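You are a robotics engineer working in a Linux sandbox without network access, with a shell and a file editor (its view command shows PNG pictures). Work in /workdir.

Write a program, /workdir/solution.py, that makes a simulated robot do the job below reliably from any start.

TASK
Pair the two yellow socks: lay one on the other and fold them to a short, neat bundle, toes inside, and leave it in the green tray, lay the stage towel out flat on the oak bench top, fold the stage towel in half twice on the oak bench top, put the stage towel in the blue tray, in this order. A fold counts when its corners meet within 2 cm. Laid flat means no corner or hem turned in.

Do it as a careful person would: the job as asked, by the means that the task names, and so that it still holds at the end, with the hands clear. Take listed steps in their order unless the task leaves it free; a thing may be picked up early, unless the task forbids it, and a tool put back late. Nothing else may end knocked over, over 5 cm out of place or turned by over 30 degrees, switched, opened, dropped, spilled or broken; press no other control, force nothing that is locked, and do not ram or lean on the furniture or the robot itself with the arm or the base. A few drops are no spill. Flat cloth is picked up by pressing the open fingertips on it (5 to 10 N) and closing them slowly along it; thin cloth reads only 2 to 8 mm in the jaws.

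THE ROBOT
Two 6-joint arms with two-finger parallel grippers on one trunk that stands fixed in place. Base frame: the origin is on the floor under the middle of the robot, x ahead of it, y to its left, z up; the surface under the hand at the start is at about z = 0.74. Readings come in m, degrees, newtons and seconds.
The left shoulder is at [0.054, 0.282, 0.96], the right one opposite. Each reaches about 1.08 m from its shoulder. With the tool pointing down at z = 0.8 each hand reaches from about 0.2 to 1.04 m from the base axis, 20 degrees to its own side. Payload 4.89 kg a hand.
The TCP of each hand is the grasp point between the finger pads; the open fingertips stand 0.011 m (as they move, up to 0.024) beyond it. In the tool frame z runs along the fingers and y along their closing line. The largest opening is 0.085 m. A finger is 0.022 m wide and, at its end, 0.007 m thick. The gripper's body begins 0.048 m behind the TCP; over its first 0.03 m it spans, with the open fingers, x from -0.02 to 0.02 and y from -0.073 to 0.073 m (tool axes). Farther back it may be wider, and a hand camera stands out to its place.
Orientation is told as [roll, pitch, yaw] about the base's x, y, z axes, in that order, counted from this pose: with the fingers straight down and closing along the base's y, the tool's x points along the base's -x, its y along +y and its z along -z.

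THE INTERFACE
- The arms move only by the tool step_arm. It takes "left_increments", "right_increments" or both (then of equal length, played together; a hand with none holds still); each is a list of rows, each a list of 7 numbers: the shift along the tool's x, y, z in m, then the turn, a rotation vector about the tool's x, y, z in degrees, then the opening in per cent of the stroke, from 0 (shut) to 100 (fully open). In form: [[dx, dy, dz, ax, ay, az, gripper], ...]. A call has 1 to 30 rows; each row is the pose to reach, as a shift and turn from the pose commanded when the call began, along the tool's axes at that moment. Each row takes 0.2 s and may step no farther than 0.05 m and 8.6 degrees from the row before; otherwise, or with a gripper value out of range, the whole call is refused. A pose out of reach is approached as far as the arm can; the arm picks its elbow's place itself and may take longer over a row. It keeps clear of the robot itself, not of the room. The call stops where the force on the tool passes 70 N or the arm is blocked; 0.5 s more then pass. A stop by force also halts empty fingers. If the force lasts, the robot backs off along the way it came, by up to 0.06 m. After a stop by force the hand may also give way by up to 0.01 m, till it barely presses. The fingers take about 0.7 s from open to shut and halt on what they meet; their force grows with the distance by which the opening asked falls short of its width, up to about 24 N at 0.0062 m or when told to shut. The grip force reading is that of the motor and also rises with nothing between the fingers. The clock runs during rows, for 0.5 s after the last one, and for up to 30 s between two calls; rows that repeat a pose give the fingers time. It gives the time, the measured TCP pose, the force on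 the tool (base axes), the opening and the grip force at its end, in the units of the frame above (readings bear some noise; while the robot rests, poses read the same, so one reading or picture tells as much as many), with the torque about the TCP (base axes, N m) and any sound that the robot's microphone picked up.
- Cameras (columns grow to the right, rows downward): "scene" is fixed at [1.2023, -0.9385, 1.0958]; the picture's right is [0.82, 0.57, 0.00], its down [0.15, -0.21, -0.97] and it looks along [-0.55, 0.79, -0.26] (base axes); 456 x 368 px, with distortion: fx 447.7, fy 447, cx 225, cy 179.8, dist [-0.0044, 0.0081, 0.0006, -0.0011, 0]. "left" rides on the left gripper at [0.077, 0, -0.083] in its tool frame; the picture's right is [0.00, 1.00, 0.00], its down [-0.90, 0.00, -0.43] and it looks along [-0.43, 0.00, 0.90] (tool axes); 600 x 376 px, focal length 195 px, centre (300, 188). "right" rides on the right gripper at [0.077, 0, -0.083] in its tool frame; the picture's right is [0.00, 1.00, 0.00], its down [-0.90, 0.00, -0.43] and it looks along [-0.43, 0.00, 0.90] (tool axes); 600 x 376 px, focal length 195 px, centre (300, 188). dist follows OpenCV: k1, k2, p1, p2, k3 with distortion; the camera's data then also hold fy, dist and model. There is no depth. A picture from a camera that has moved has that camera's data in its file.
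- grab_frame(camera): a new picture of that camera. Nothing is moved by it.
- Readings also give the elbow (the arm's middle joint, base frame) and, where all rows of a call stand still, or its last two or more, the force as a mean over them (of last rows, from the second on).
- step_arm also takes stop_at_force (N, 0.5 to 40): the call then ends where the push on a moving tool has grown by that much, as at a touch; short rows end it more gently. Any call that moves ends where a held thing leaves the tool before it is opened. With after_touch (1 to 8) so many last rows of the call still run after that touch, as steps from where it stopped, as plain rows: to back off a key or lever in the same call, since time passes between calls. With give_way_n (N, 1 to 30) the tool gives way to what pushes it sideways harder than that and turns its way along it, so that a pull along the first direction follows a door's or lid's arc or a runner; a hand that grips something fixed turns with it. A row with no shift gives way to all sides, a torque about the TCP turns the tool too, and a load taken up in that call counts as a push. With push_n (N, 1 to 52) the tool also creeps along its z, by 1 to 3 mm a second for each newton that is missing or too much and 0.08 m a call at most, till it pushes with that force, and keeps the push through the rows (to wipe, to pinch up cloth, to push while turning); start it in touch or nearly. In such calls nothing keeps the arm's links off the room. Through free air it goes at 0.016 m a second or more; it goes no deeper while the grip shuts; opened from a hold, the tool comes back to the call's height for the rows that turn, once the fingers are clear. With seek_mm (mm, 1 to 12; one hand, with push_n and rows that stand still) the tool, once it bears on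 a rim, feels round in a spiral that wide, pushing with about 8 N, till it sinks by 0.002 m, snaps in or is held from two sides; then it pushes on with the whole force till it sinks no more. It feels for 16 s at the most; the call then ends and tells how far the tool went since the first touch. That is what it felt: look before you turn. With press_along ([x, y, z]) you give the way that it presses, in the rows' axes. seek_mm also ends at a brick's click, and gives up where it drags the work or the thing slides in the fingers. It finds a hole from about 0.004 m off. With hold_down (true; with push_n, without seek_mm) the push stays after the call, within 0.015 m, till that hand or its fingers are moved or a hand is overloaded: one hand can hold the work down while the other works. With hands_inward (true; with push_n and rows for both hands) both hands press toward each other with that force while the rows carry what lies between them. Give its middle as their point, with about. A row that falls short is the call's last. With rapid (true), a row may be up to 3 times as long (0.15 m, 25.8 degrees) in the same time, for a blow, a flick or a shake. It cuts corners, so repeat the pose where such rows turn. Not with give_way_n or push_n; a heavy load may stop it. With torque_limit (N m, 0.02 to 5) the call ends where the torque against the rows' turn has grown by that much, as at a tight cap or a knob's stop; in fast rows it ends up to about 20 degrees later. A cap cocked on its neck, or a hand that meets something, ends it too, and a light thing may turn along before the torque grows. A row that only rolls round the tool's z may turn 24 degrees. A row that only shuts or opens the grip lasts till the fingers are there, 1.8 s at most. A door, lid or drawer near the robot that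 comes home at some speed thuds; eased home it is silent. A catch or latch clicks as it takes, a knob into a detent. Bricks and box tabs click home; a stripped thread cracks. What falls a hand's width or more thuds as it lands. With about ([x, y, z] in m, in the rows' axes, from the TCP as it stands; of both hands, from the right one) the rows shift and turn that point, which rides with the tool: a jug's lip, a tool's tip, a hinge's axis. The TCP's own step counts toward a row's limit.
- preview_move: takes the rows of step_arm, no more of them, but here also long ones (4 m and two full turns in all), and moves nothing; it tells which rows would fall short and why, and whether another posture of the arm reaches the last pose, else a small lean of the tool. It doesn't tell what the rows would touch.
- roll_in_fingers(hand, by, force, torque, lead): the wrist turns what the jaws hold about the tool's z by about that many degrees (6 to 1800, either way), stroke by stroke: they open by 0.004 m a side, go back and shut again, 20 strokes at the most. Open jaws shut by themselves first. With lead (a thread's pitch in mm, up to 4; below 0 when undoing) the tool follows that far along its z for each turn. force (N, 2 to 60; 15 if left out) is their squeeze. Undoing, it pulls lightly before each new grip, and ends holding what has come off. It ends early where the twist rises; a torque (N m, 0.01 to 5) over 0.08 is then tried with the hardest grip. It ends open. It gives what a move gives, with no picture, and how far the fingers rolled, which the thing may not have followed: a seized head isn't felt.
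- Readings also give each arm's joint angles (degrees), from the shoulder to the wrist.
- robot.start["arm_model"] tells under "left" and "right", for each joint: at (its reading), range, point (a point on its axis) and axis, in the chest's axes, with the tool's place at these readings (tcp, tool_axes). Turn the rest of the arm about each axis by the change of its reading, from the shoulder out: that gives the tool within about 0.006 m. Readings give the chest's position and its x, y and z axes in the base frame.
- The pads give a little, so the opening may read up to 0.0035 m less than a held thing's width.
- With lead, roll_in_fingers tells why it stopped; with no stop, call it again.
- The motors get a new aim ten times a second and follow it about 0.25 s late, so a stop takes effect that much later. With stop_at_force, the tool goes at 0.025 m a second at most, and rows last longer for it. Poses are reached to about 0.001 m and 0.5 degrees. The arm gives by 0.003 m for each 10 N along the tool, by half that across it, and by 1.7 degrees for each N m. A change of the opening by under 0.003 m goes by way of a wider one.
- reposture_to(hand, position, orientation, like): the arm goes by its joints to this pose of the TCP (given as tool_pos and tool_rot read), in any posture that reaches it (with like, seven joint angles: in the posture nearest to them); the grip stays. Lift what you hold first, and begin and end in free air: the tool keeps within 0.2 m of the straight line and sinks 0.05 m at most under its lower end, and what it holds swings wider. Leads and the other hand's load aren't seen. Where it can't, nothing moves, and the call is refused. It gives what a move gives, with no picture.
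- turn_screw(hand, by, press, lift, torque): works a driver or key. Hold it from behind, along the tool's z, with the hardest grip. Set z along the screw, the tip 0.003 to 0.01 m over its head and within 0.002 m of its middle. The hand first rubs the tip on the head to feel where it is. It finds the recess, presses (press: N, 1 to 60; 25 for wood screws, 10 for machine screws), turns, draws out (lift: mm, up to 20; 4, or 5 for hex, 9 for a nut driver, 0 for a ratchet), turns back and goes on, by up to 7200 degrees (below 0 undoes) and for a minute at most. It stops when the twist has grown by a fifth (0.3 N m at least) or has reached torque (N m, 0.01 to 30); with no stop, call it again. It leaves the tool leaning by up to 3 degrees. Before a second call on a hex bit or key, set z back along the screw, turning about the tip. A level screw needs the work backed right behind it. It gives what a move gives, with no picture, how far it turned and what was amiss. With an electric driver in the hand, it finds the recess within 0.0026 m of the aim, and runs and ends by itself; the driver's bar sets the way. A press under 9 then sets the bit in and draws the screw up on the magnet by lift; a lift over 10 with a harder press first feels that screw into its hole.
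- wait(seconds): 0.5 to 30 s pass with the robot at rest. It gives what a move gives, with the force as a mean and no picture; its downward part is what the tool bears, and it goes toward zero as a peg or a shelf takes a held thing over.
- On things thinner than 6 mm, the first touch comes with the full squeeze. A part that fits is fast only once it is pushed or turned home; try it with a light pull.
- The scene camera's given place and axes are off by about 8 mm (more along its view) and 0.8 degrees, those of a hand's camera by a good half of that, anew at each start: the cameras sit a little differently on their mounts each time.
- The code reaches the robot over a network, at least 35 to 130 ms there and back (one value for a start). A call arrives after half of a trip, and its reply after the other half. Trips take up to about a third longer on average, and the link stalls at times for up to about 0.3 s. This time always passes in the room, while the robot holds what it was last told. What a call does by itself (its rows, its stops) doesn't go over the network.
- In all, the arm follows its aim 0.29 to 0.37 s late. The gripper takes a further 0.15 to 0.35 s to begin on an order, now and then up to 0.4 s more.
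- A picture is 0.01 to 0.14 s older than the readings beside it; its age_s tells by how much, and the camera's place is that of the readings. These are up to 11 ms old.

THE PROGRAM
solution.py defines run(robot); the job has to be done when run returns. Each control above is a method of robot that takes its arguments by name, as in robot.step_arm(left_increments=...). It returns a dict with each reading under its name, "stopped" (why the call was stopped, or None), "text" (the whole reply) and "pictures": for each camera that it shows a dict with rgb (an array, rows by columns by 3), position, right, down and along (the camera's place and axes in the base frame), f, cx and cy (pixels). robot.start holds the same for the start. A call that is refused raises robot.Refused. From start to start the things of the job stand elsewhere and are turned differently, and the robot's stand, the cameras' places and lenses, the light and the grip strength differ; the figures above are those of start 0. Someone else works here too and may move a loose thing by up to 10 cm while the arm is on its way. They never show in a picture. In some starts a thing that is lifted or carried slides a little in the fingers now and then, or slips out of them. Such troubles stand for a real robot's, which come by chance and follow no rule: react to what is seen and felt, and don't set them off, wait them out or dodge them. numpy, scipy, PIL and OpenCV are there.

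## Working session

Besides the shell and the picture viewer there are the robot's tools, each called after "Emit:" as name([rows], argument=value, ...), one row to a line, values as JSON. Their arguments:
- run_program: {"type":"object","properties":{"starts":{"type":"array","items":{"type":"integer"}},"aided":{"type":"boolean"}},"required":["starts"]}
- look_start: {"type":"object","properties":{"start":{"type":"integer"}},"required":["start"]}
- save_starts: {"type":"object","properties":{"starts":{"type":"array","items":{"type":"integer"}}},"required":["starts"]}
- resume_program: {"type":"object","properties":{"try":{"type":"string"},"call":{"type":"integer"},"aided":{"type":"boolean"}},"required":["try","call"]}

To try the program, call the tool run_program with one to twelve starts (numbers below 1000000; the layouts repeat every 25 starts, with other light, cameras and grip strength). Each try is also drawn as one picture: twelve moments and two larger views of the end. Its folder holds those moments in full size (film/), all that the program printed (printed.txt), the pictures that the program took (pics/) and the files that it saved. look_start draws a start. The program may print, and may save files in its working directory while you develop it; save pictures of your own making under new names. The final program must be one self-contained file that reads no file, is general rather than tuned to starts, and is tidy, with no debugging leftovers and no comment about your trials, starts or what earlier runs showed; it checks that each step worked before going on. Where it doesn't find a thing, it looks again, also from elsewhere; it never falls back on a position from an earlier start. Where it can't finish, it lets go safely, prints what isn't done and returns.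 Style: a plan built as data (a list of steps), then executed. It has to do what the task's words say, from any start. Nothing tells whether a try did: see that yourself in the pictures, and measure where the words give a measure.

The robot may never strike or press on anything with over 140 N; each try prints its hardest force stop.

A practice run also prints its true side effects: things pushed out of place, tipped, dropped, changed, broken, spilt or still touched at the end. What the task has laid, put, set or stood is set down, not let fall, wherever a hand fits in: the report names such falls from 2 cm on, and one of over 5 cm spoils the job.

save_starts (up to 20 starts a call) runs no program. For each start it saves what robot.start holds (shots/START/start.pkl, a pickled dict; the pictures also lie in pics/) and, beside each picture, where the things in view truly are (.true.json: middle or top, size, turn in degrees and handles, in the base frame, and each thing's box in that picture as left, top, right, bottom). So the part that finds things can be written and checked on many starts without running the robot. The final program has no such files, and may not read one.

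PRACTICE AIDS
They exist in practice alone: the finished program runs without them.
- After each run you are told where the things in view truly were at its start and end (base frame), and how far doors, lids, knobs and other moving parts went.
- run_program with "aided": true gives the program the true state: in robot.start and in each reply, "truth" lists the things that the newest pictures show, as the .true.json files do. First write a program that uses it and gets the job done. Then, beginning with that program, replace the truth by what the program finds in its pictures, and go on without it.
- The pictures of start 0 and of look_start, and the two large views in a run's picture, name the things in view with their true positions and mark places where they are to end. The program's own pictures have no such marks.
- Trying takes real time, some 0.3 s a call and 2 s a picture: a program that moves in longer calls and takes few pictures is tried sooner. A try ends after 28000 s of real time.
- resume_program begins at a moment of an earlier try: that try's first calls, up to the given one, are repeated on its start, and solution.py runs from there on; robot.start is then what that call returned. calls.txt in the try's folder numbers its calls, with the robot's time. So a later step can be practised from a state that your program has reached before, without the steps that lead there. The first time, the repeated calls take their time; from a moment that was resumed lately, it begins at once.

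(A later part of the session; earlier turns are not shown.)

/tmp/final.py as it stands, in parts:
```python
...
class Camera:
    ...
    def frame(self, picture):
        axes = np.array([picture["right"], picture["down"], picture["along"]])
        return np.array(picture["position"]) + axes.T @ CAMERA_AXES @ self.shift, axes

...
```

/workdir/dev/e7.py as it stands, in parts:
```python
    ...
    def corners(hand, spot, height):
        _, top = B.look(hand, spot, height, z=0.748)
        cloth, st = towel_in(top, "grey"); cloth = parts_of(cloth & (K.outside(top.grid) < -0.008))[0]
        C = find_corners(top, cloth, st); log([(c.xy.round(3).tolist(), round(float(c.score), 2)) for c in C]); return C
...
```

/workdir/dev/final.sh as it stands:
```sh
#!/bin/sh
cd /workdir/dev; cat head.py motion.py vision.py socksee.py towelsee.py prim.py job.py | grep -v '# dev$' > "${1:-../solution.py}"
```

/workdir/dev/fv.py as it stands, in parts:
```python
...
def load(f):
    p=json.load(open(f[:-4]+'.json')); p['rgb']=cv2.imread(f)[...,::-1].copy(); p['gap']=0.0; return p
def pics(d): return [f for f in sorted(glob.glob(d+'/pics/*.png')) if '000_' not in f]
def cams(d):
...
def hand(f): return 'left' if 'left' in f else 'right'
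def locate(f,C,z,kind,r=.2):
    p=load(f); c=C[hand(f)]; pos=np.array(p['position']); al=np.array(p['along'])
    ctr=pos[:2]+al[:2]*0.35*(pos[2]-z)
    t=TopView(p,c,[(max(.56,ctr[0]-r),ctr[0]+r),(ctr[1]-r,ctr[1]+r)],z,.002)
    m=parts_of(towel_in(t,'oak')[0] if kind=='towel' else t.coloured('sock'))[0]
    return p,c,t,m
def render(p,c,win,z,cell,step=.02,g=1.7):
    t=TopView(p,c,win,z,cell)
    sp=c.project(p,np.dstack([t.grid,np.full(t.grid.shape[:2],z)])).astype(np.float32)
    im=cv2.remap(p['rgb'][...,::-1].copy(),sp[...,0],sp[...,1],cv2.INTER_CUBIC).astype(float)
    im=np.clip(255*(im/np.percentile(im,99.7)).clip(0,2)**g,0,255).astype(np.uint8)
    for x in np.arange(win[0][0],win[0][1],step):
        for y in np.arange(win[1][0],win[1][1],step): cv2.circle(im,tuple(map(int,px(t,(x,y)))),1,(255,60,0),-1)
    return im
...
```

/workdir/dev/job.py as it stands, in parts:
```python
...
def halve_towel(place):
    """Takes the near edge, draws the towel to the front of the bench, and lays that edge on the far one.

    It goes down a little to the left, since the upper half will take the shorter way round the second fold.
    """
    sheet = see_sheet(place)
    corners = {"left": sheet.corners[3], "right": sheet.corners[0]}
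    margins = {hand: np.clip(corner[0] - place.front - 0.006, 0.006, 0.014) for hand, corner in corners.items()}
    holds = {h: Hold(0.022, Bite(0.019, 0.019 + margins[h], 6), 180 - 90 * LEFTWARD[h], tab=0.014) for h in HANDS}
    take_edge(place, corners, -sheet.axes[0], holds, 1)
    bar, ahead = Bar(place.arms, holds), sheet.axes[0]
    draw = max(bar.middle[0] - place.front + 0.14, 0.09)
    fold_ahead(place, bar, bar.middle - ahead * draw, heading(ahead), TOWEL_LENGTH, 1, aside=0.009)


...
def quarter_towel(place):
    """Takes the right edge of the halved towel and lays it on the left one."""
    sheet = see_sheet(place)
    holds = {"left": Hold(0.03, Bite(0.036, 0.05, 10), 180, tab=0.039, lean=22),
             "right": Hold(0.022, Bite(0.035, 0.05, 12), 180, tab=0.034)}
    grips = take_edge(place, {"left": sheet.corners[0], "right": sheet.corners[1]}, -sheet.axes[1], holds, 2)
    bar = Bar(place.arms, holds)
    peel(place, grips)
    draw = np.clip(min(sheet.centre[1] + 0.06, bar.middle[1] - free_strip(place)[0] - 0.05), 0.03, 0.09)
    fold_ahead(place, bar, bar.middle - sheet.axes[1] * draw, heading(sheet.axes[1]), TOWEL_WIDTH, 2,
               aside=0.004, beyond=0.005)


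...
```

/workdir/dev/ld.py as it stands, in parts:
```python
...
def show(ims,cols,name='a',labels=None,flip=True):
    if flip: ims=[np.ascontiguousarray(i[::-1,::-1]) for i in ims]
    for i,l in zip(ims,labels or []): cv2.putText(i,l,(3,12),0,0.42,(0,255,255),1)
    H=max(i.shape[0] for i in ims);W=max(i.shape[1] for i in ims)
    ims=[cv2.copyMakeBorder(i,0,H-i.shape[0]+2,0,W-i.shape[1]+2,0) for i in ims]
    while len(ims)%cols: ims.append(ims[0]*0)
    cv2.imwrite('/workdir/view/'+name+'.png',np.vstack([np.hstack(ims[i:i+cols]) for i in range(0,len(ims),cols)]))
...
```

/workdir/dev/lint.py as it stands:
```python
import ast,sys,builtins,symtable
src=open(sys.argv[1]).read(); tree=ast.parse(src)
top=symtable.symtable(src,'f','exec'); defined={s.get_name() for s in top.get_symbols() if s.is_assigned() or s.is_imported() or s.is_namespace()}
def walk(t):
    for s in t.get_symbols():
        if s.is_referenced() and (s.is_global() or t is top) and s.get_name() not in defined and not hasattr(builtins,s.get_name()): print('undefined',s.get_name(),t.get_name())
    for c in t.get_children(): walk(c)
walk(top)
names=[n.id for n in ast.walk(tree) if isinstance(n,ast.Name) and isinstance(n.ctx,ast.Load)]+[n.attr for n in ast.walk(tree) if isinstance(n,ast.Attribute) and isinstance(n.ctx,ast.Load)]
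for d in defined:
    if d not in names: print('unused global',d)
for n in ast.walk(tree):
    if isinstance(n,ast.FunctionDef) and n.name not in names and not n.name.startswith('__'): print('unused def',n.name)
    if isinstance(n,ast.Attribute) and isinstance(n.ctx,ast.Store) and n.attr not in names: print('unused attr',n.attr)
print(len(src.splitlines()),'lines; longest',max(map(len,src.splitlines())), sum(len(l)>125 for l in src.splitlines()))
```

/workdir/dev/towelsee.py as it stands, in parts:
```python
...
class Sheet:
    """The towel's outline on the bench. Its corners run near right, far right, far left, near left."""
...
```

View /workdir/view/tray.png

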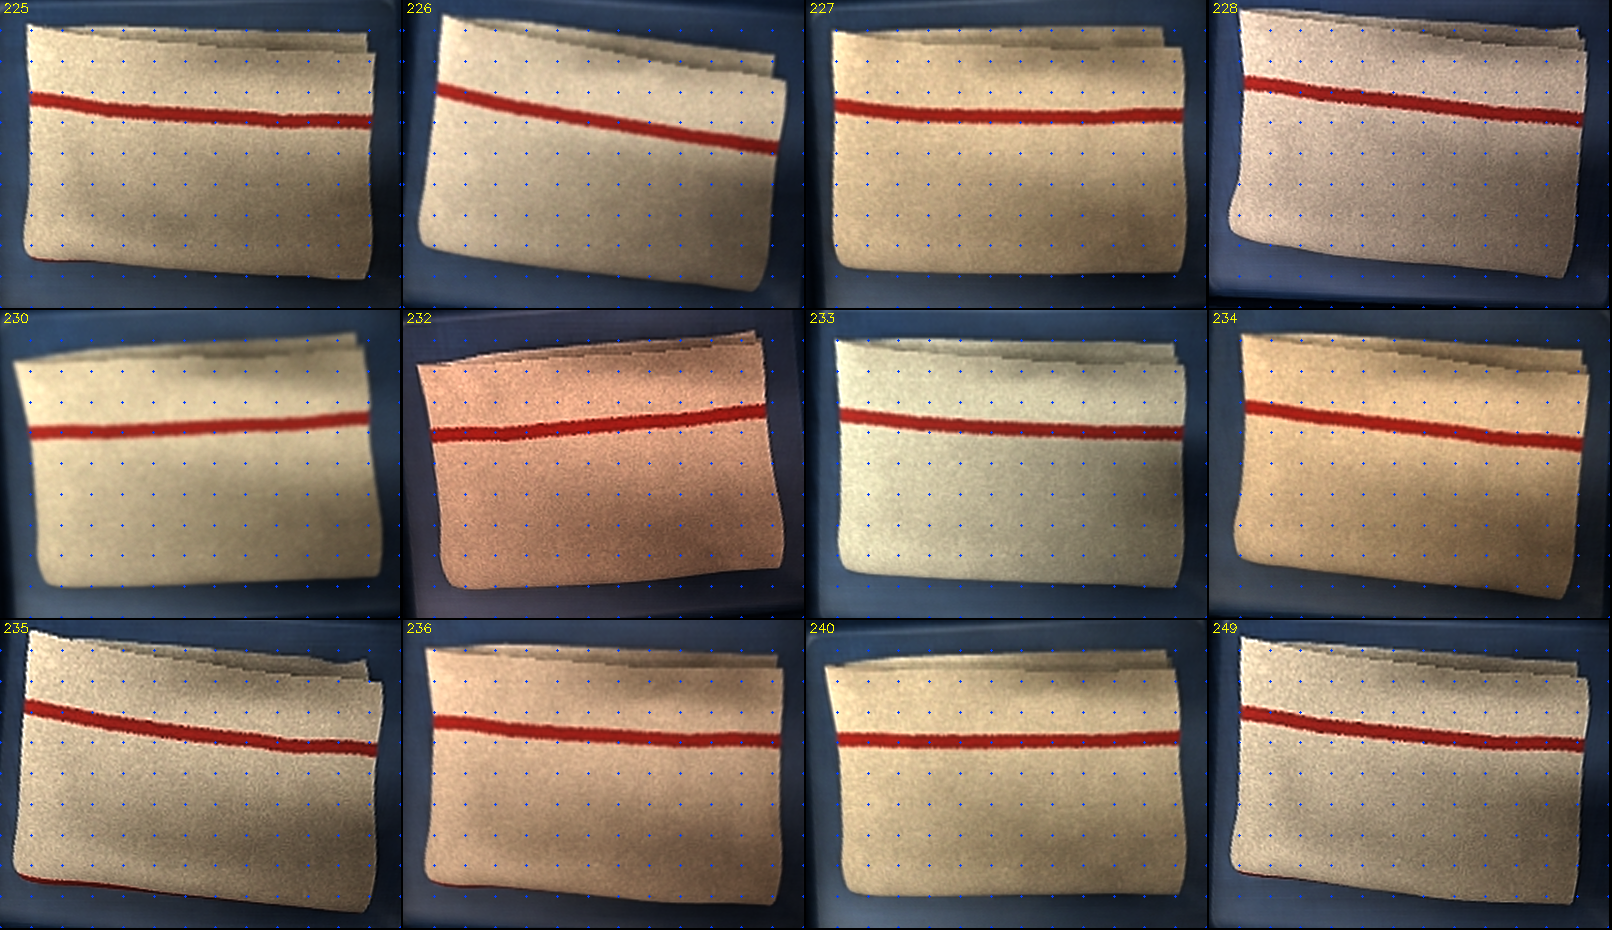

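View /workdir/view/traycorner.png

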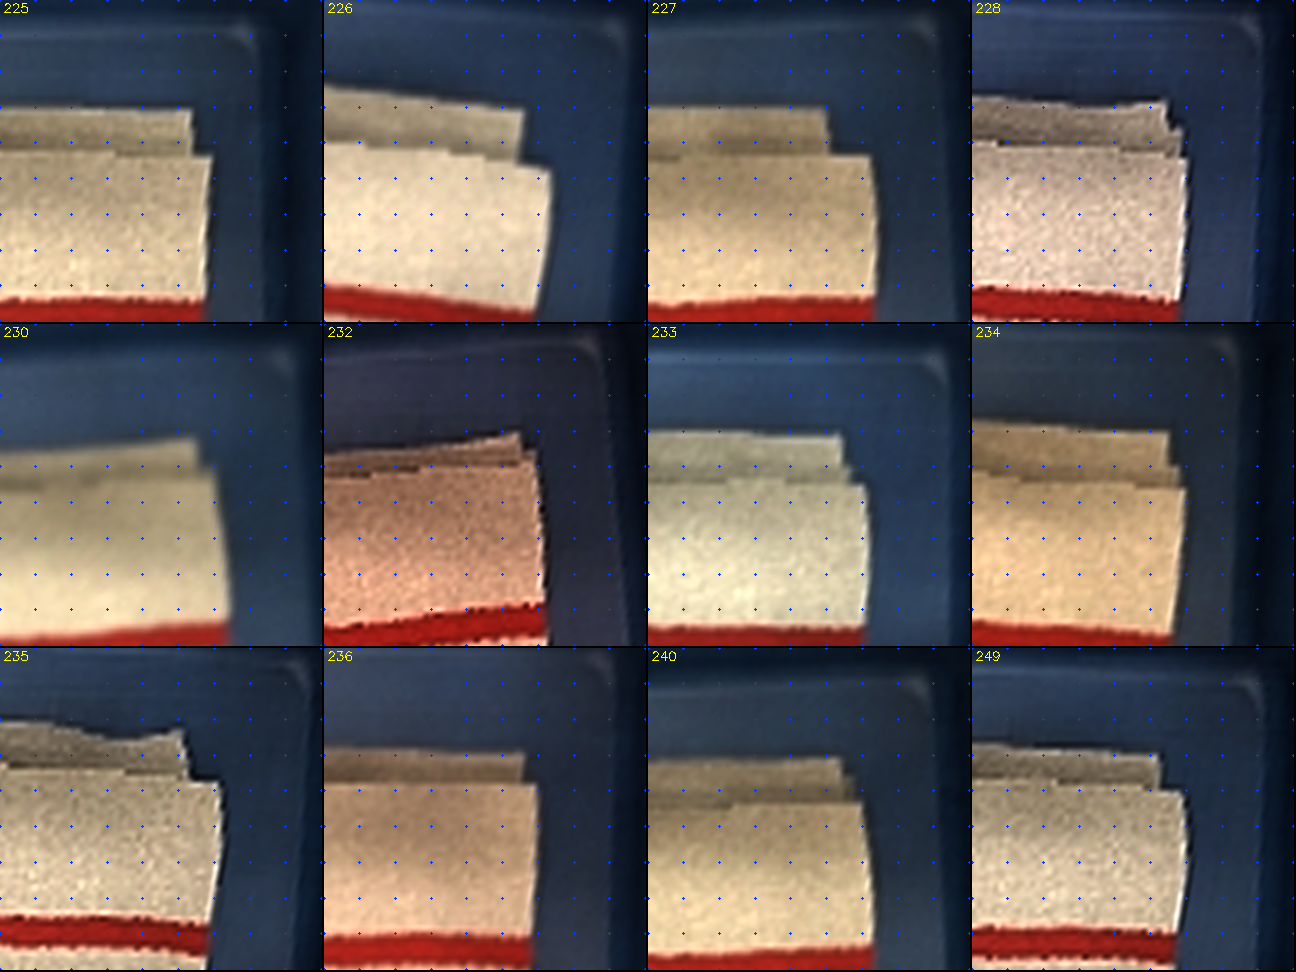

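View /workdir/view/quart.png

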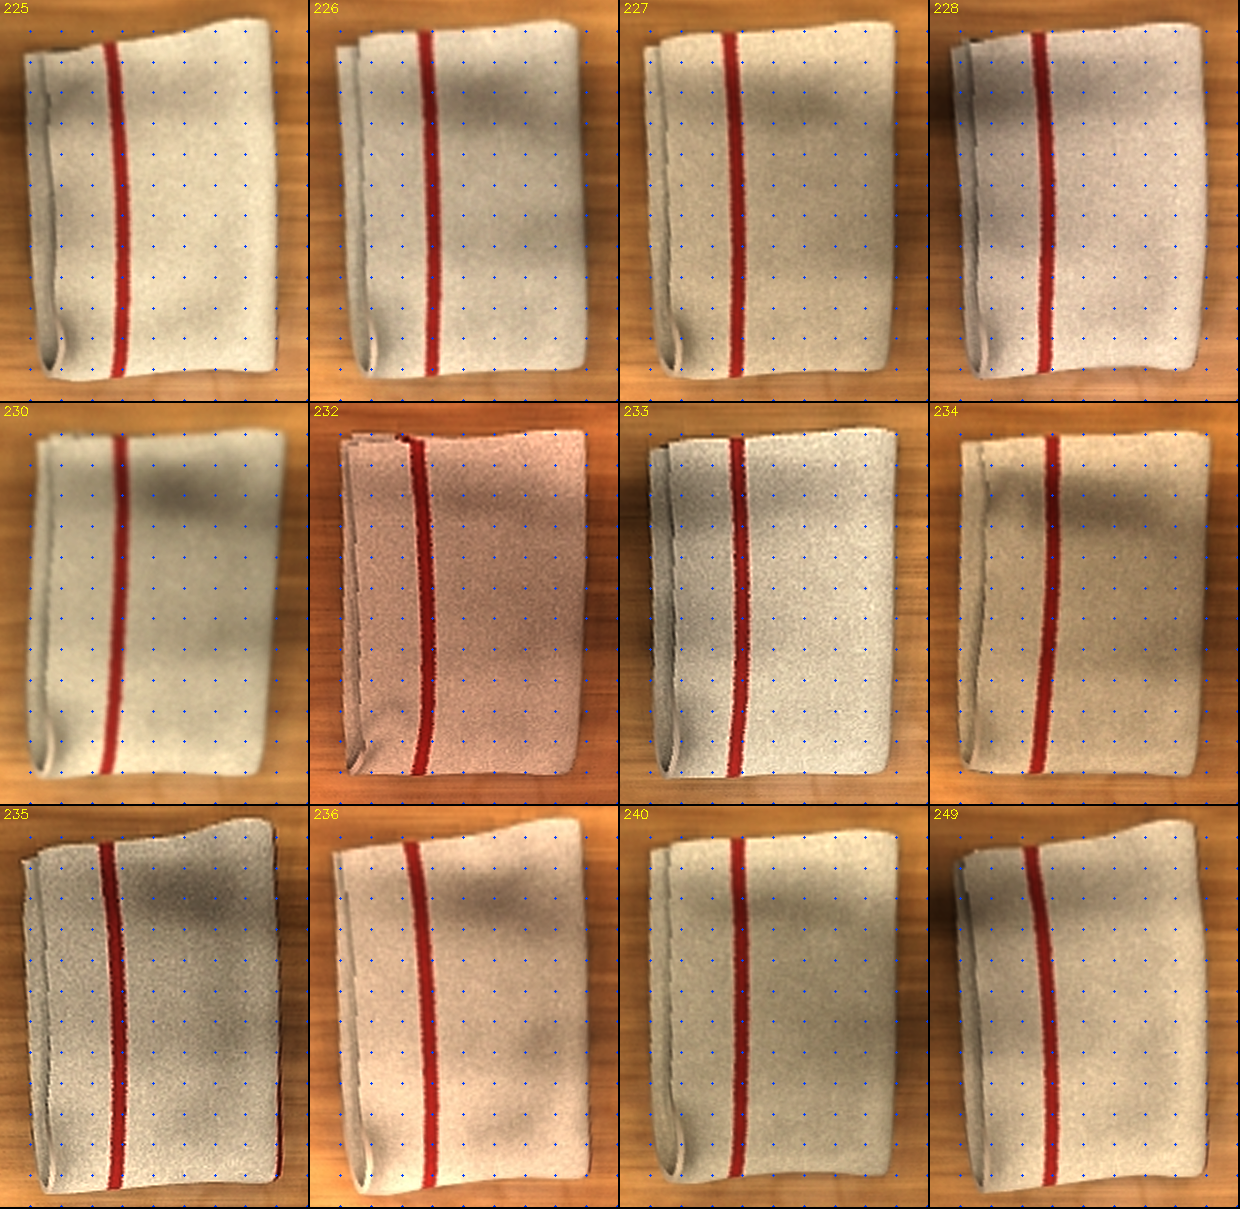

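View /workdir/view/half.png

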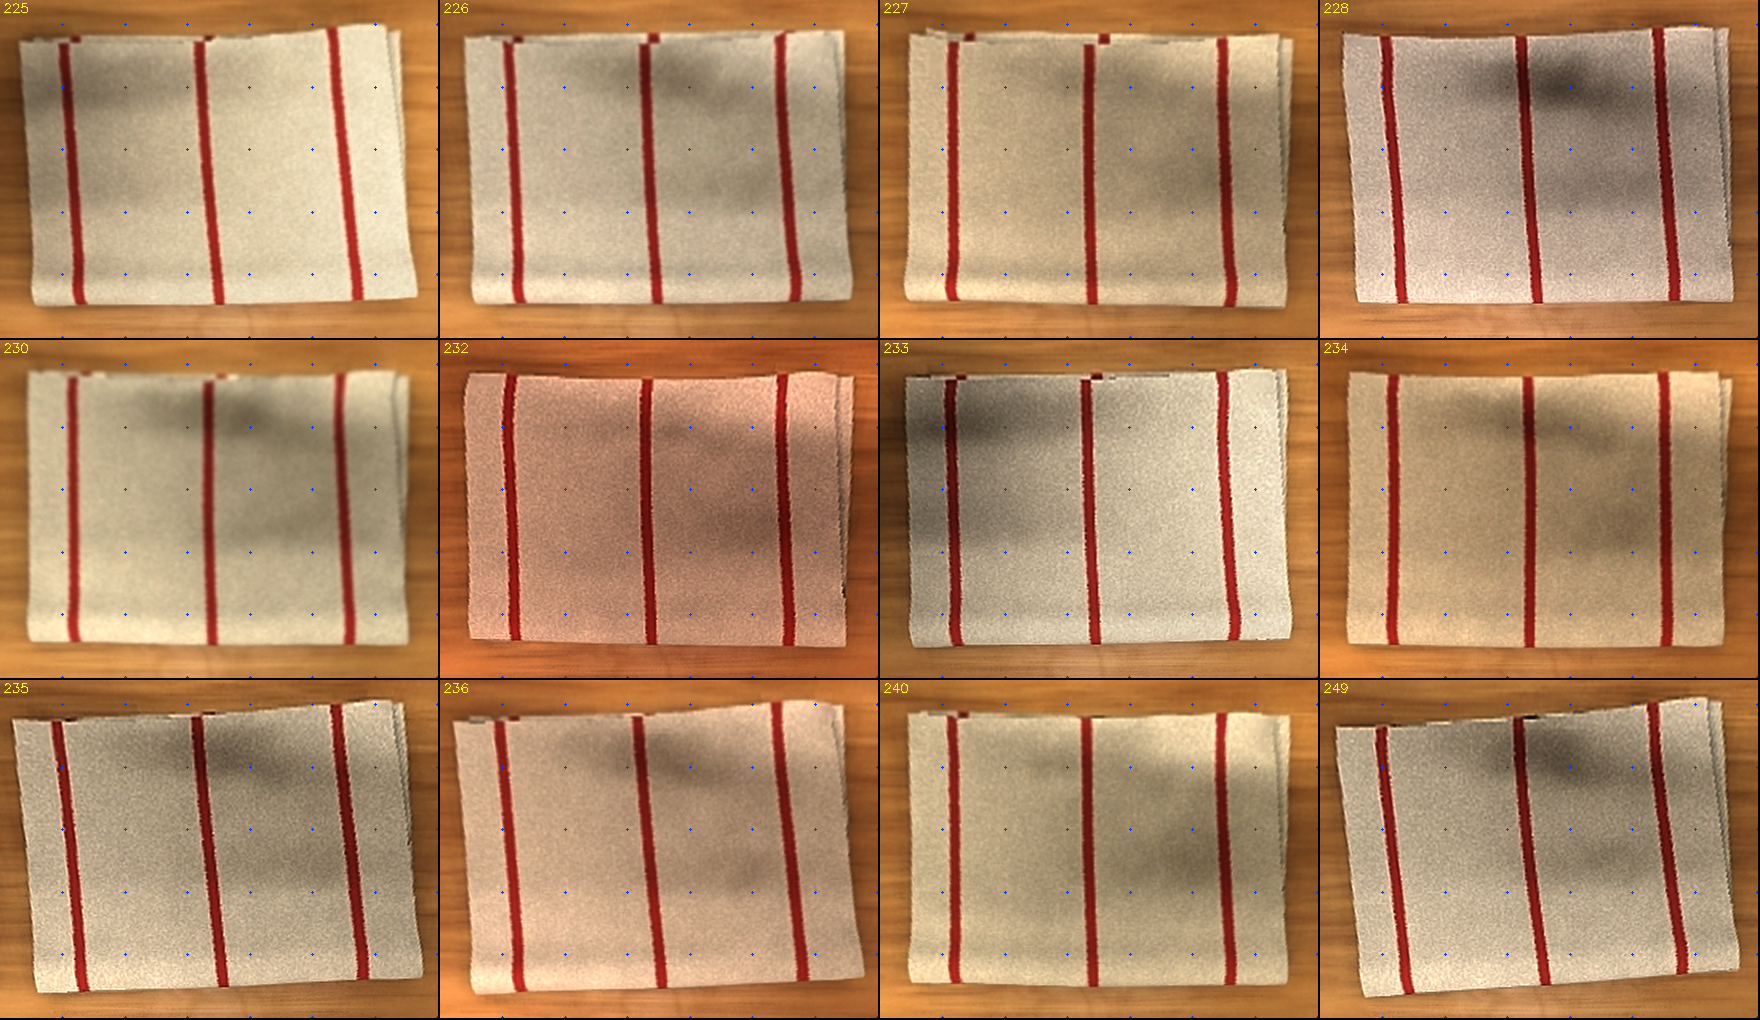

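View /workdir/view/flat.png

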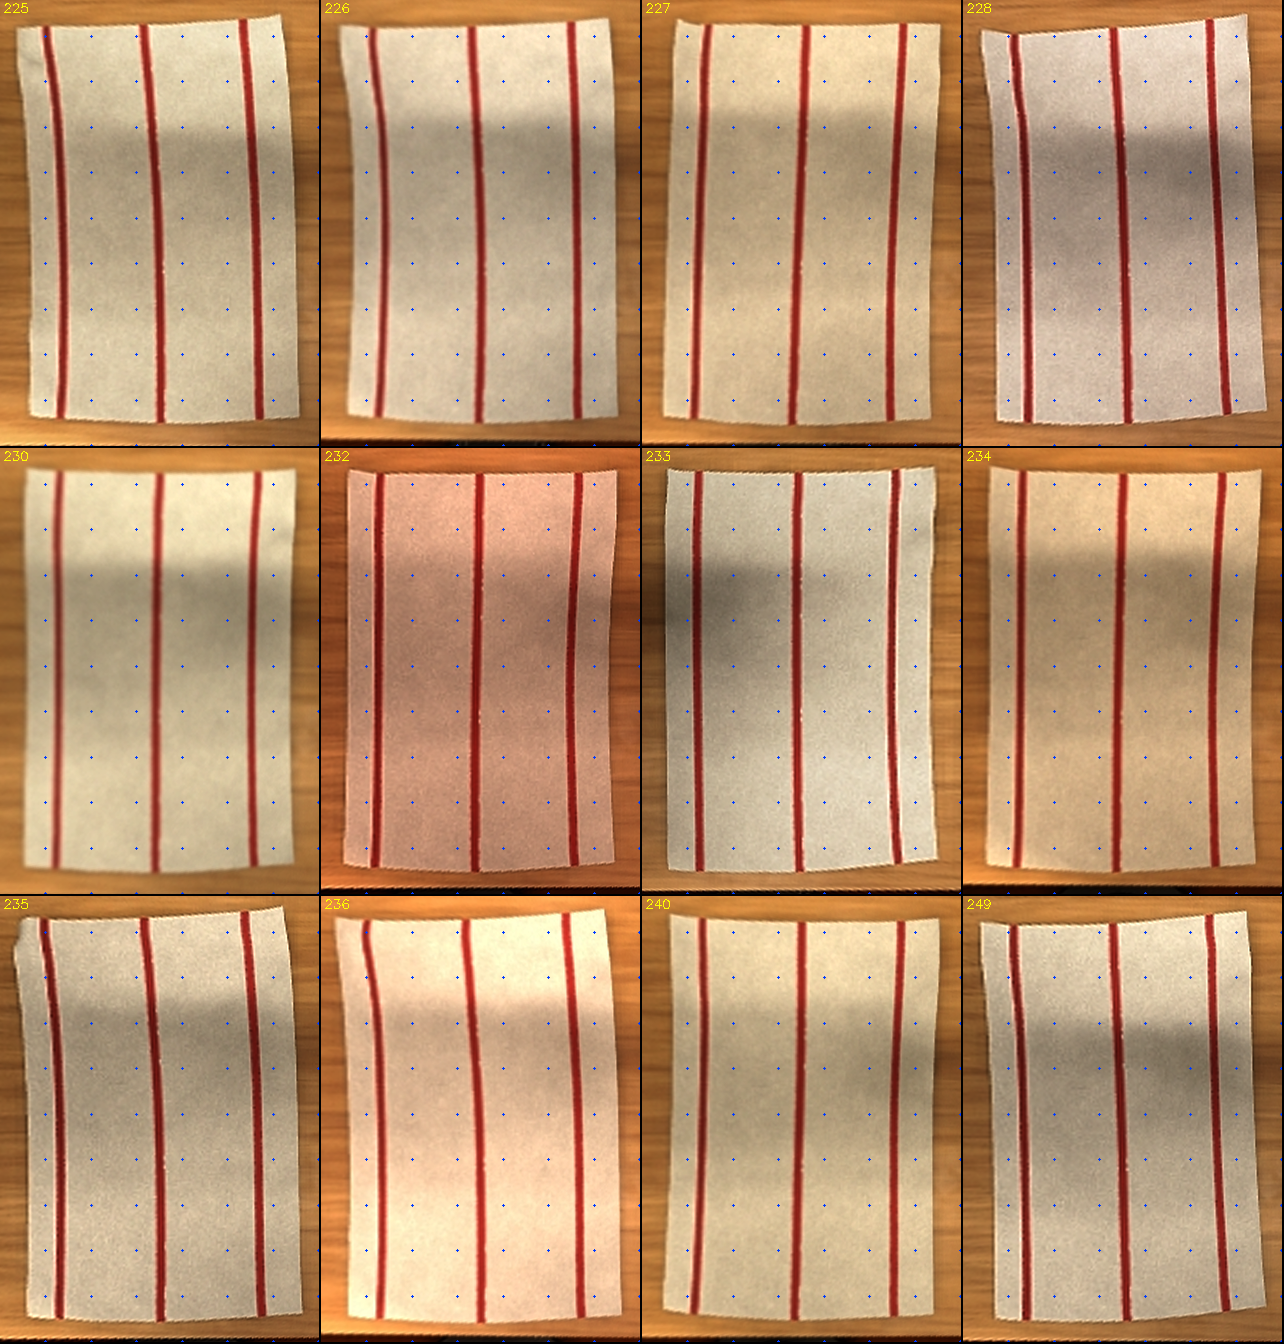

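View /workdir/view/bundle.png

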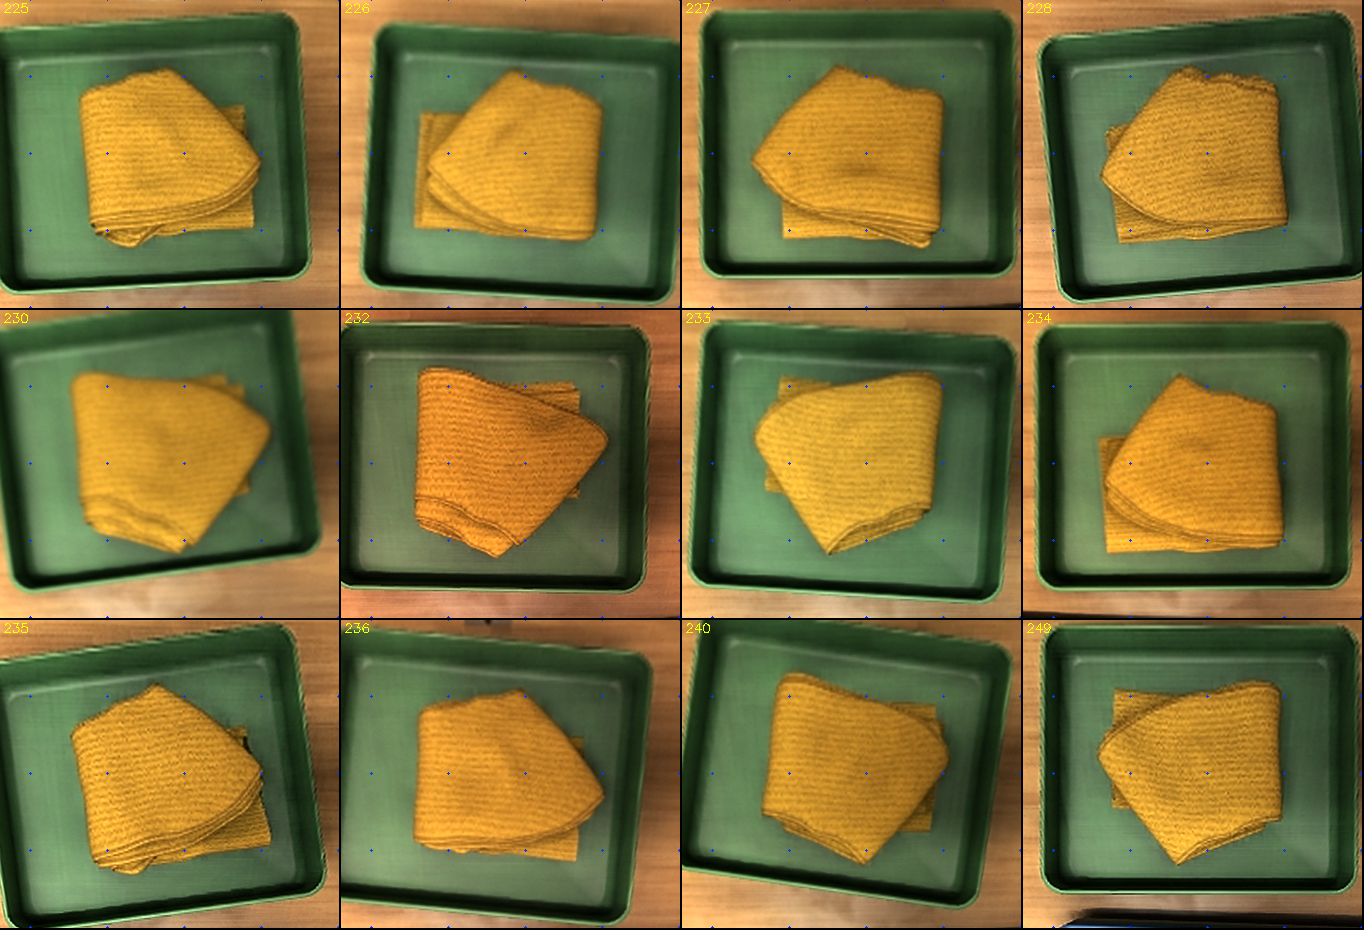

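```bash
cd /workdir/dev; cat > ft.py <<'EOF'
__name__='x'
exec(open('/workdir/dev/fv.py').read())
ims=[];L=[]
for d in sorted(glob.glob('/workdir/runs/050_*')):
    P=pics(d); C=cams(d); s=d.split('start')[-1]; z=.752
    p,c,t,m=locate(P[-4],C,z,'towel',.17); k=Sheet(t,m).corners[1]
    for f in (P[-4],P[-3]):
        p=load(f); c=C[hand(f)]; eye=c.frame(p)[0]; r=(k-eye[:2])/(eye[2]-z)
        ims.append(render(p,c,[(k[0]-.035,k[0]+.015),(k[1]-.02,k[1]+.03)],z,.0002,.01)); L.append('%s r=%.2f %.2f'%(s,*r))
    p,c,t,m=locate(P[-1],C,.757,'towel',.17); k=Sheet(t,m).corners[1]; eye=c.frame(p)[0]; print(s,'tray ratio',((k-eye[:2])/(eye[2]-.757)).round(2))
show(ims,6,'a',L)
EOF
timeout 100 python3 ft.py
```

```text
225 tray ratio [ 0.49 -0.42]
226 tray ratio [ 0.41 -0.42]
227 tray ratio [ 0.49 -0.38]
228 tray ratio [ 0.43 -0.43]
230 tray ratio [ 0.49 -0.39]
232 tray ratio [ 0.47 -0.38]
233 tray ratio [ 0.47 -0.4 ]
234 tray ratio [ 0.44 -0.45]
235 tray ratio [ 0.43 -0.42]
236 tray ratio [ 0.45 -0.43]
240 tray ratio [ 0.49 -0.39]
249 tray ratio [ 0.47 -0.43]
```

View /workdir/view/a.png

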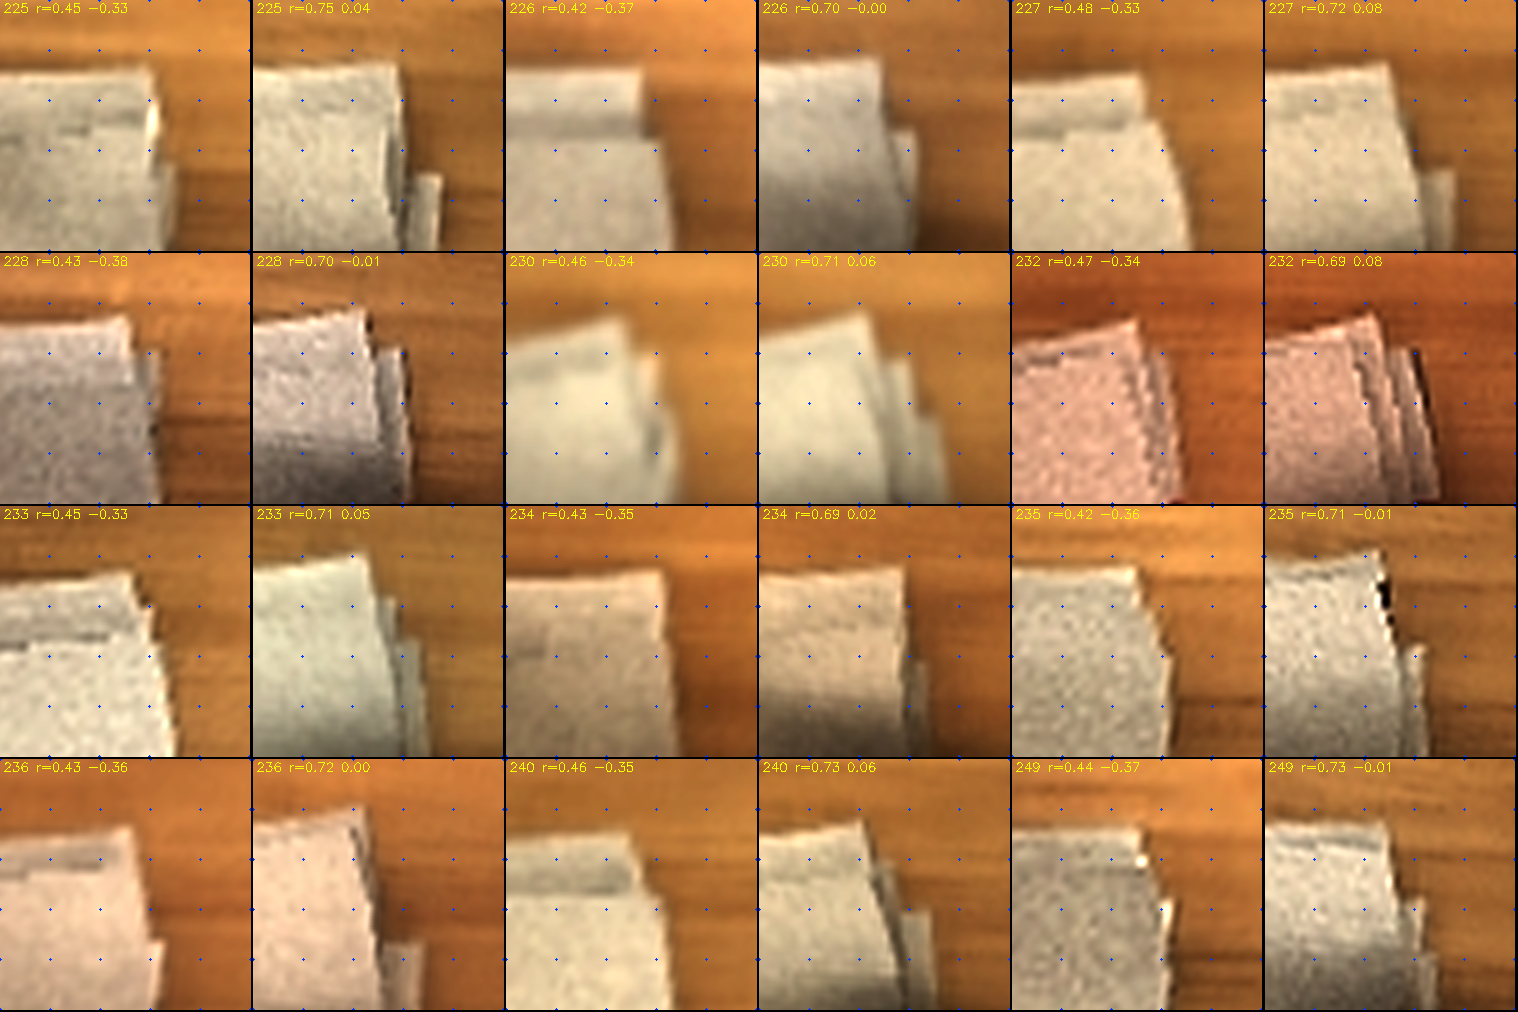

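```bash
cd /workdir/dev; cp job.py old/job_050.py; sed -i 's/TOWEL_LENGTH, 1, aside=0.009)/TOWEL_LENGTH, 1, aside=0.011)/; s/aside=0.004, beyond=0.005)/aside=0.002, beyond=0.004)/' job.py; ./final.sh; python3 lint.py ../solution.py; diff old/solution_050.py ../solution.py; sed -i "s#glob.glob('/workdir/runs/050_\*')#glob.glob('/workdir/runs/'+sys.argv[1])#" ft.py
```

```text
1495 lines; longest 120 0
1345c1345
<     fold_ahead(place, bar, bar.middle - ahead * draw, heading(ahead), TOWEL_LENGTH, 1, aside=0.009)
---
>     fold_ahead(place, bar, bar.middle - ahead * draw, heading(ahead), TOWEL_LENGTH, 1, aside=0.011)
1379c1379
<                aside=0.004, beyond=0.005)
---
>                aside=0.002, beyond=0.004)
```

Emit:
run_program(starts=[238,239,241,242,243,251,252,260,261,274], aided=false)

```text
start 238: the program ran to its end; ended at 289 s after 146 calls; force stops 0; side effects: none; picture: runs/051_start238/film.png
truly, at the start (base frame, m): green tray inside top [0.93, -0.31, 0.744], turned -83.0 degrees; yellow sock middle [0.89, 0.051, 0.742]; yellow sock middle [0.73, 0.018, 0.743]; stage towel middle [0.809, 0.452, 0.768]; oak bench top top [0.949, -0.1, 0.74], turned -90.0 degrees; blue tray inside top [0.7, -0.359, 0.744], turned -90.0 degrees; blue tray middle [0.7, -0.359, 0.757], turned -90.0 degrees
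truly, at the end (base frame, m): green tray inside top [0.93, -0.31, 0.744], turned -83.0 degrees; yellow sock middle [0.929, -0.307, 0.758]; yellow sock middle [0.92, -0.309, 0.759]; stage towel middle [0.698, -0.361, 0.756]; oak bench top top [0.949, -0.1, 0.74], turned -90.0 degrees; blue tray inside top [0.7, -0.359, 0.744], turned -90.0 degrees; blue tray middle [0.7, -0.359, 0.757], turned -90.0 degrees; grey basket middle [0.83, 0.433, 0.775], turned -90.0 degrees

start 239: the program ran to its end; ended at 270 s after 143 calls; force stops 0; side effects: none; picture: runs/051_start239/film.png
truly, at the start (base frame, m): green tray inside top [0.93, -0.43, 0.744], turned -90.0 degrees; yellow sock middle [0.68, -0.059, 0.742]; yellow sock middle [0.939, -0.054, 0.743]; stage towel middle [0.808, 0.352, 0.767]; oak bench top top [0.949, -0.2, 0.74], turned -90.0 degrees; blue tray inside top [0.709, -0.482, 0.744], turned -91.0 degrees; grey basket middle [0.839, 0.334, 0.775], turned -95.0 degrees
truly, at the end (base frame, m): green tray inside top [0.93, -0.43, 0.744], turned -90.0 degrees; yellow sock middle [0.935, -0.421, 0.759]; yellow sock middle [0.927, -0.422, 0.76]; stage towel middle [0.713, -0.478, 0.756]; oak bench top top [0.949, -0.2, 0.74], turned -90.0 degrees; blue tray inside top [0.709, -0.482, 0.744], turned -91.0 degrees; blue tray middle [0.709, -0.482, 0.757], turned -91.0 degrees; grey basket middle [0.835, 0.335, 0.775], turned -96.0 degrees

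start 241: the program ran to its end; ended at 267 s after 145 calls; force stops 0; side effects: none; picture: runs/051_start241/film.png
truly, at the start (base frame, m): green tray inside top [0.93, -0.512, 0.744], turned -92.0 degrees; yellow sock middle [0.68, -0.193, 0.742]; yellow sock middle [0.891, -0.151, 0.743]; stage towel middle [0.809, 0.252, 0.768]; oak bench top top [0.949, -0.3, 0.74], turned -90.0 degrees; blue tray inside top [0.696, -0.563, 0.744], turned -85.0 degrees; blue tray middle [0.696, -0.563, 0.757], turned -85.0 degrees; grey basket middle [0.828, 0.259, 0.775], turned -88.0 degrees
truly, at the end (base frame, m): yellow sock middle [0.93, -0.516, 0.76]; yellow sock middle [0.936, -0.518, 0.76]; stage towel middle [0.695, -0.563, 0.755]; oak bench top top [0.949, -0.3, 0.74], turned -90.0 degrees; blue tray inside top [0.696, -0.563, 0.744], turned -85.0 degrees; blue tray middle [0.696, -0.563, 0.757], turned -85.0 degrees; grey basket middle [0.828, 0.259, 0.775], turned -88.0 degrees

start 242: the program ran to its end; ended at 279 s after 148 calls; force stops 0; side effects: none; picture: runs/051_start242/film.png
truly, at the start (base frame, m): green tray inside top [0.945, -0.352, 0.744], turned -98.0 degrees; yellow sock middle [0.73, -0.098, 0.742]; yellow sock middle [0.939, -0.063, 0.743]; stage towel middle [0.809, 0.352, 0.768]; oak bench top top [0.949, -0.2, 0.74], turned -90.0 degrees; blue tray inside top [0.709, -0.496, 0.744], turned -88.0 degrees; blue tray middle [0.709, -0.496, 0.757], turned -88.0 degrees
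truly, at the end (base frame, m): green tray inside top [0.945, -0.352, 0.744], turned -98.0 degrees; yellow sock middle [0.942, -0.346, 0.759]; yellow sock middle [0.947, -0.349, 0.76]; stage towel middle [0.715, -0.487, 0.756]; oak bench top top [0.949, -0.2, 0.74], turned -90.0 degrees; blue tray inside top [0.709, -0.496, 0.744], turned -88.0 degrees; blue tray middle [0.709, -0.496, 0.757], turned -88.0 degrees; grey basket middle [0.811, 0.334, 0.775], turned -85.0 degrees

start 243: the program ran to its end; ended at 274 s after 147 calls; force stops 0; side effects: none; picture: runs/051_start243/film.png
truly, at the start (base frame, m): green tray inside top [0.935, -0.43, 0.744], turned -93.0 degrees; yellow sock middle [0.89, -0.065, 0.742]; yellow sock middle [0.73, -0.059, 0.743]; stage towel middle [0.808, 0.352, 0.767]; oak bench top top [0.949, -0.2, 0.74], turned -90.0 degrees; blue tray inside top [0.705, -0.476, 0.744], turned -88.0 degrees; grey basket middle [0.834, 0.341, 0.775], turned -94.0 degrees; blue tray middle [0.705, -0.476, 0.757], turned -88.0 degrees
truly, at the end (base frame, m): green tray inside top [0.935, -0.43, 0.744], turned -93.0 degrees; yellow sock middle [0.93, -0.437, 0.759]; yellow sock middle [0.922, -0.436, 0.76]; stage towel middle [0.701, -0.472, 0.757]; oak bench top top [0.949, -0.2, 0.74], turned -90.0 degrees; blue tray inside top [0.705, -0.476, 0.744], turned -88.0 degrees; blue tray middle [0.705, -0.476, 0.757], turned -88.0 degrees; grey basket middle [0.832, 0.341, 0.775], turned -94.0 degrees

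start 251: the program ran to its end; ended at 266 s after 142 calls; force stops 0; side effects: none; picture: runs/051_start251/film.png
truly, at the start (base frame, m): green tray inside top [0.935, -0.426, 0.744], turned -93.0 degrees; yellow sock middle [0.891, -0.058, 0.742]; yellow sock middle [0.68, -0.083, 0.743]; stage towel middle [0.809, 0.352, 0.768]; oak bench top top [0.949, -0.2, 0.74], turned -90.0 degrees; blue tray inside top [0.697, -0.424, 0.744], turned -94.0 degrees; grey basket middle [0.841, 0.331, 0.775], turned -88.0 degrees; blue tray middle [0.697, -0.424, 0.757], turned -94.0 degrees; green tray middle [0.935, -0.426, 0.757], turned -93.0 degrees
truly, at the end (base frame, m): yellow sock middle [0.935, -0.423, 0.758]; yellow sock middle [0.927, -0.423, 0.759]; stage towel middle [0.702, -0.424, 0.756]; oak bench top top [0.949, -0.2, 0.74], turned -90.0 degrees; blue tray inside top [0.697, -0.424, 0.744], turned -94.0 degrees; blue tray middle [0.697, -0.424, 0.757], turned -94.0 degrees; grey basket middle [0.847, 0.33, 0.775], turned -88.0 degrees

start 252: the program ran to its end; ended at 274 s after 141 calls; force stops 0; side effects: none; picture: runs/051_start252/film.png
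truly, at the start (base frame, m): green tray inside top [0.927, -0.47, 0.744], turned -90.0 degrees; yellow sock middle [0.729, -0.099, 0.742]; yellow sock middle [0.89, -0.144, 0.743]; stage towel middle [0.809, 0.303, 0.767]; oak bench top top [0.949, -0.25, 0.74], turned -90.0 degrees; blue tray inside top [0.696, -0.503, 0.744], turned -87.0 degrees; blue tray middle [0.696, -0.503, 0.757], turned -87.0 degrees
truly, at the end (base frame, m): yellow sock middle [0.932, -0.476, 0.76]; yellow sock middle [0.932, -0.474, 0.759]; stage towel middle [0.697, -0.509, 0.756]; oak bench top top [0.949, -0.25, 0.74], turned -90.0 degrees; blue tray inside top [0.696, -0.503, 0.744], turned -87.0 degrees; blue tray middle [0.696, -0.503, 0.757], turned -87.0 degrees; grey basket middle [0.843, 0.302, 0.775], turned -84.0 degrees

start 260: the program ran to its end; ended at 273 s after 141 calls; force stops 0; side effects: none; picture: runs/051_start260/film.png
truly, at the start (base frame, m): green tray inside top [0.94, -0.424, 0.744], turned -83.0 degrees; yellow sock middle [0.891, -0.067, 0.742]; yellow sock middle [0.73, -0.039, 0.743]; stage towel middle [0.809, 0.353, 0.767]; oak bench top top [0.949, -0.2, 0.74], turned -90.0 degrees; blue tray inside top [0.702, -0.476, 0.744], turned -94.0 degrees; blue tray middle [0.702, -0.476, 0.757], turned -94.0 degrees
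truly, at the end (base frame, m): yellow sock middle [0.939, -0.421, 0.76]; yellow sock middle [0.945, -0.418, 0.76]; stage towel middle [0.701, -0.482, 0.756]; oak bench top top [0.949, -0.2, 0.74], turned -90.0 degrees; blue tray inside top [0.702, -0.476, 0.744], turned -94.0 degrees; blue tray middle [0.702, -0.476, 0.757], turned -94.0 degrees; grey basket middle [0.809, 0.343, 0.775], turned -87.0 degrees

start 261: the program ran to its end; ended at 296 s after 146 calls; force stops 0; side effects: none; picture: runs/051_start261/film.png
truly, at the start (base frame, m): green tray inside top [0.928, -0.416, 0.744], turned -95.0 degrees; yellow sock middle [0.89, -0.068, 0.742]; yellow sock middle [0.681, -0.061, 0.743]; stage towel middle [0.809, 0.352, 0.768]; oak bench top top [0.949, -0.2, 0.74], turned -90.0 degrees; blue tray inside top [0.691, -0.509, 0.744], turned -91.0 degrees; blue tray middle [0.691, -0.509, 0.757], turned -91.0 degrees
truly, at the end (base frame, m): green tray inside top [0.927, -0.416, 0.744], turned -95.0 degrees; yellow sock middle [0.933, -0.422, 0.759]; yellow sock middle [0.927, -0.42, 0.759]; stage towel middle [0.689, -0.512, 0.756]; oak bench top top [0.949, -0.2, 0.74], turned -90.0 degrees; blue tray inside top [0.691, -0.509, 0.744], turned -91.0 degrees; blue tray middle [0.691, -0.509, 0.757], turned -91.0 degrees; grey basket middle [0.832, 0.34, 0.775], turned -89.0 degrees

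start 274: the program ran to its end; ended at 276 s after 141 calls; force stops 0; side effects: none; picture: runs/051_start274/film.png
truly, at the start (base frame, m): green tray inside top [0.93, -0.38, 0.744], turned -90.0 degrees; yellow sock middle [0.729, -0.028, 0.742]; yellow sock middle [0.94, -0.012, 0.743]; stage towel middle [0.809, 0.402, 0.767]; oak bench top top [0.949, -0.15, 0.74], turned -90.0 degrees; blue tray inside top [0.707, -0.427, 0.744], turned -92.0 degrees; grey basket middle [0.816, 0.407, 0.775], turned -89.0 degrees; blue tray middle [0.707, -0.427, 0.757], turned -92.0 degrees
truly, at the end (base frame, m): green tray inside top [0.93, -0.38, 0.744], turned -90.0 degrees; yellow sock middle [0.922, -0.374, 0.758]; yellow sock middle [0.931, -0.375, 0.759]; stage towel middle [0.702, -0.428, 0.756]; oak bench top top [0.949, -0.15, 0.74], turned -90.0 degrees; blue tray inside top [0.707, -0.427, 0.744], turned -92.0 degrees; blue tray middle [0.707, -0.427, 0.757], turned -92.0 degrees; grey basket middle [0.816, 0.407, 0.775], turned -89.0 degrees
```

```bash
cd /workdir; cmp solution.py runs/051_start238/solution.py && echo same; for d in runs/051_*; do echo "$d: printed: $(cat $d/printed.txt | tr '\n' '|')"; done; cd dev; rm -f ../view/a.png ../view/flat.png ../view/half.png ../view/bundle.png ../view/traycorner.png; for w in flat half bundle traycorner; do (timeout 40 python3 fv.py '051_*' $w > /tmp/$w.txt 2>&1 &) ; done; timeout 40 python3 ft.py '051_*'; sleep 3; cat /tmp/flat.txt /tmp/bundle.txt
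```

```text
same
runs/051_start238: printed: 
runs/051_start239: printed: 
runs/051_start241: printed: 
runs/051_start242: printed: 
runs/051_start243: printed: 
runs/051_start251: printed: 
runs/051_start252: printed: 
runs/051_start260: printed: 
runs/051_start261: printed: 
runs/051_start274: printed: 
238 tray ratio [ 0.44 -0.44]
239 tray ratio [ 0.45 -0.37]
241 tray ratio [ 0.48 -0.42]
242 tray ratio [ 0.5  -0.38]
243 tray ratio [ 0.47 -0.37]
251 tray ratio [ 0.43 -0.43]
252 tray ratio [ 0.48 -0.42]
260 tray ratio [ 0.43 -0.44]
261 tray ratio [ 0.45 -0.41]
274 tray ratio [ 0.45 -0.44]
238 104_left.png [444. 296.] [439. 294. 428. 295.] 0.1264
239 101_right.png [443. 298.] [437. 289. 431. 299.] 0.1261
241 102_right.png [446. 295.] [437. 289. 432. 295.] 0.1273
242 100_right.png [441. 296.] [432. 293. 426. 297.] 0.1255
243 105_right.png [443. 299.] [439. 299. 421. 297.] 0.1261
251 099_right.png [446. 297.] [434. 296. 435. 297.] 0.1282
252 098_right.png [441. 300.] [435. 298. 429. 298.] 0.1278
260 098_right.png [445. 299.] [436. 295. 439. 291.] 0.129
261 105_right.png [443. 298.] [434. 297. 428. 294.] 0.1275
274 100_right.png [444. 298.] [438. 292. 436. 295.] 0.1286
238 071_right.png [111. 113.]
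239 070_right.png [108. 113.]
241 072_right.png [116. 112.]
242 069_right.png [109. 120.]
243 075_right.png [109. 112.]
251 068_right.png [107. 115.]
252 066_right.png [108. 112.]
260 067_right.png [109. 125.]
261 075_right.png [107. 114.]
274 069_right.png [115. 119.]
```

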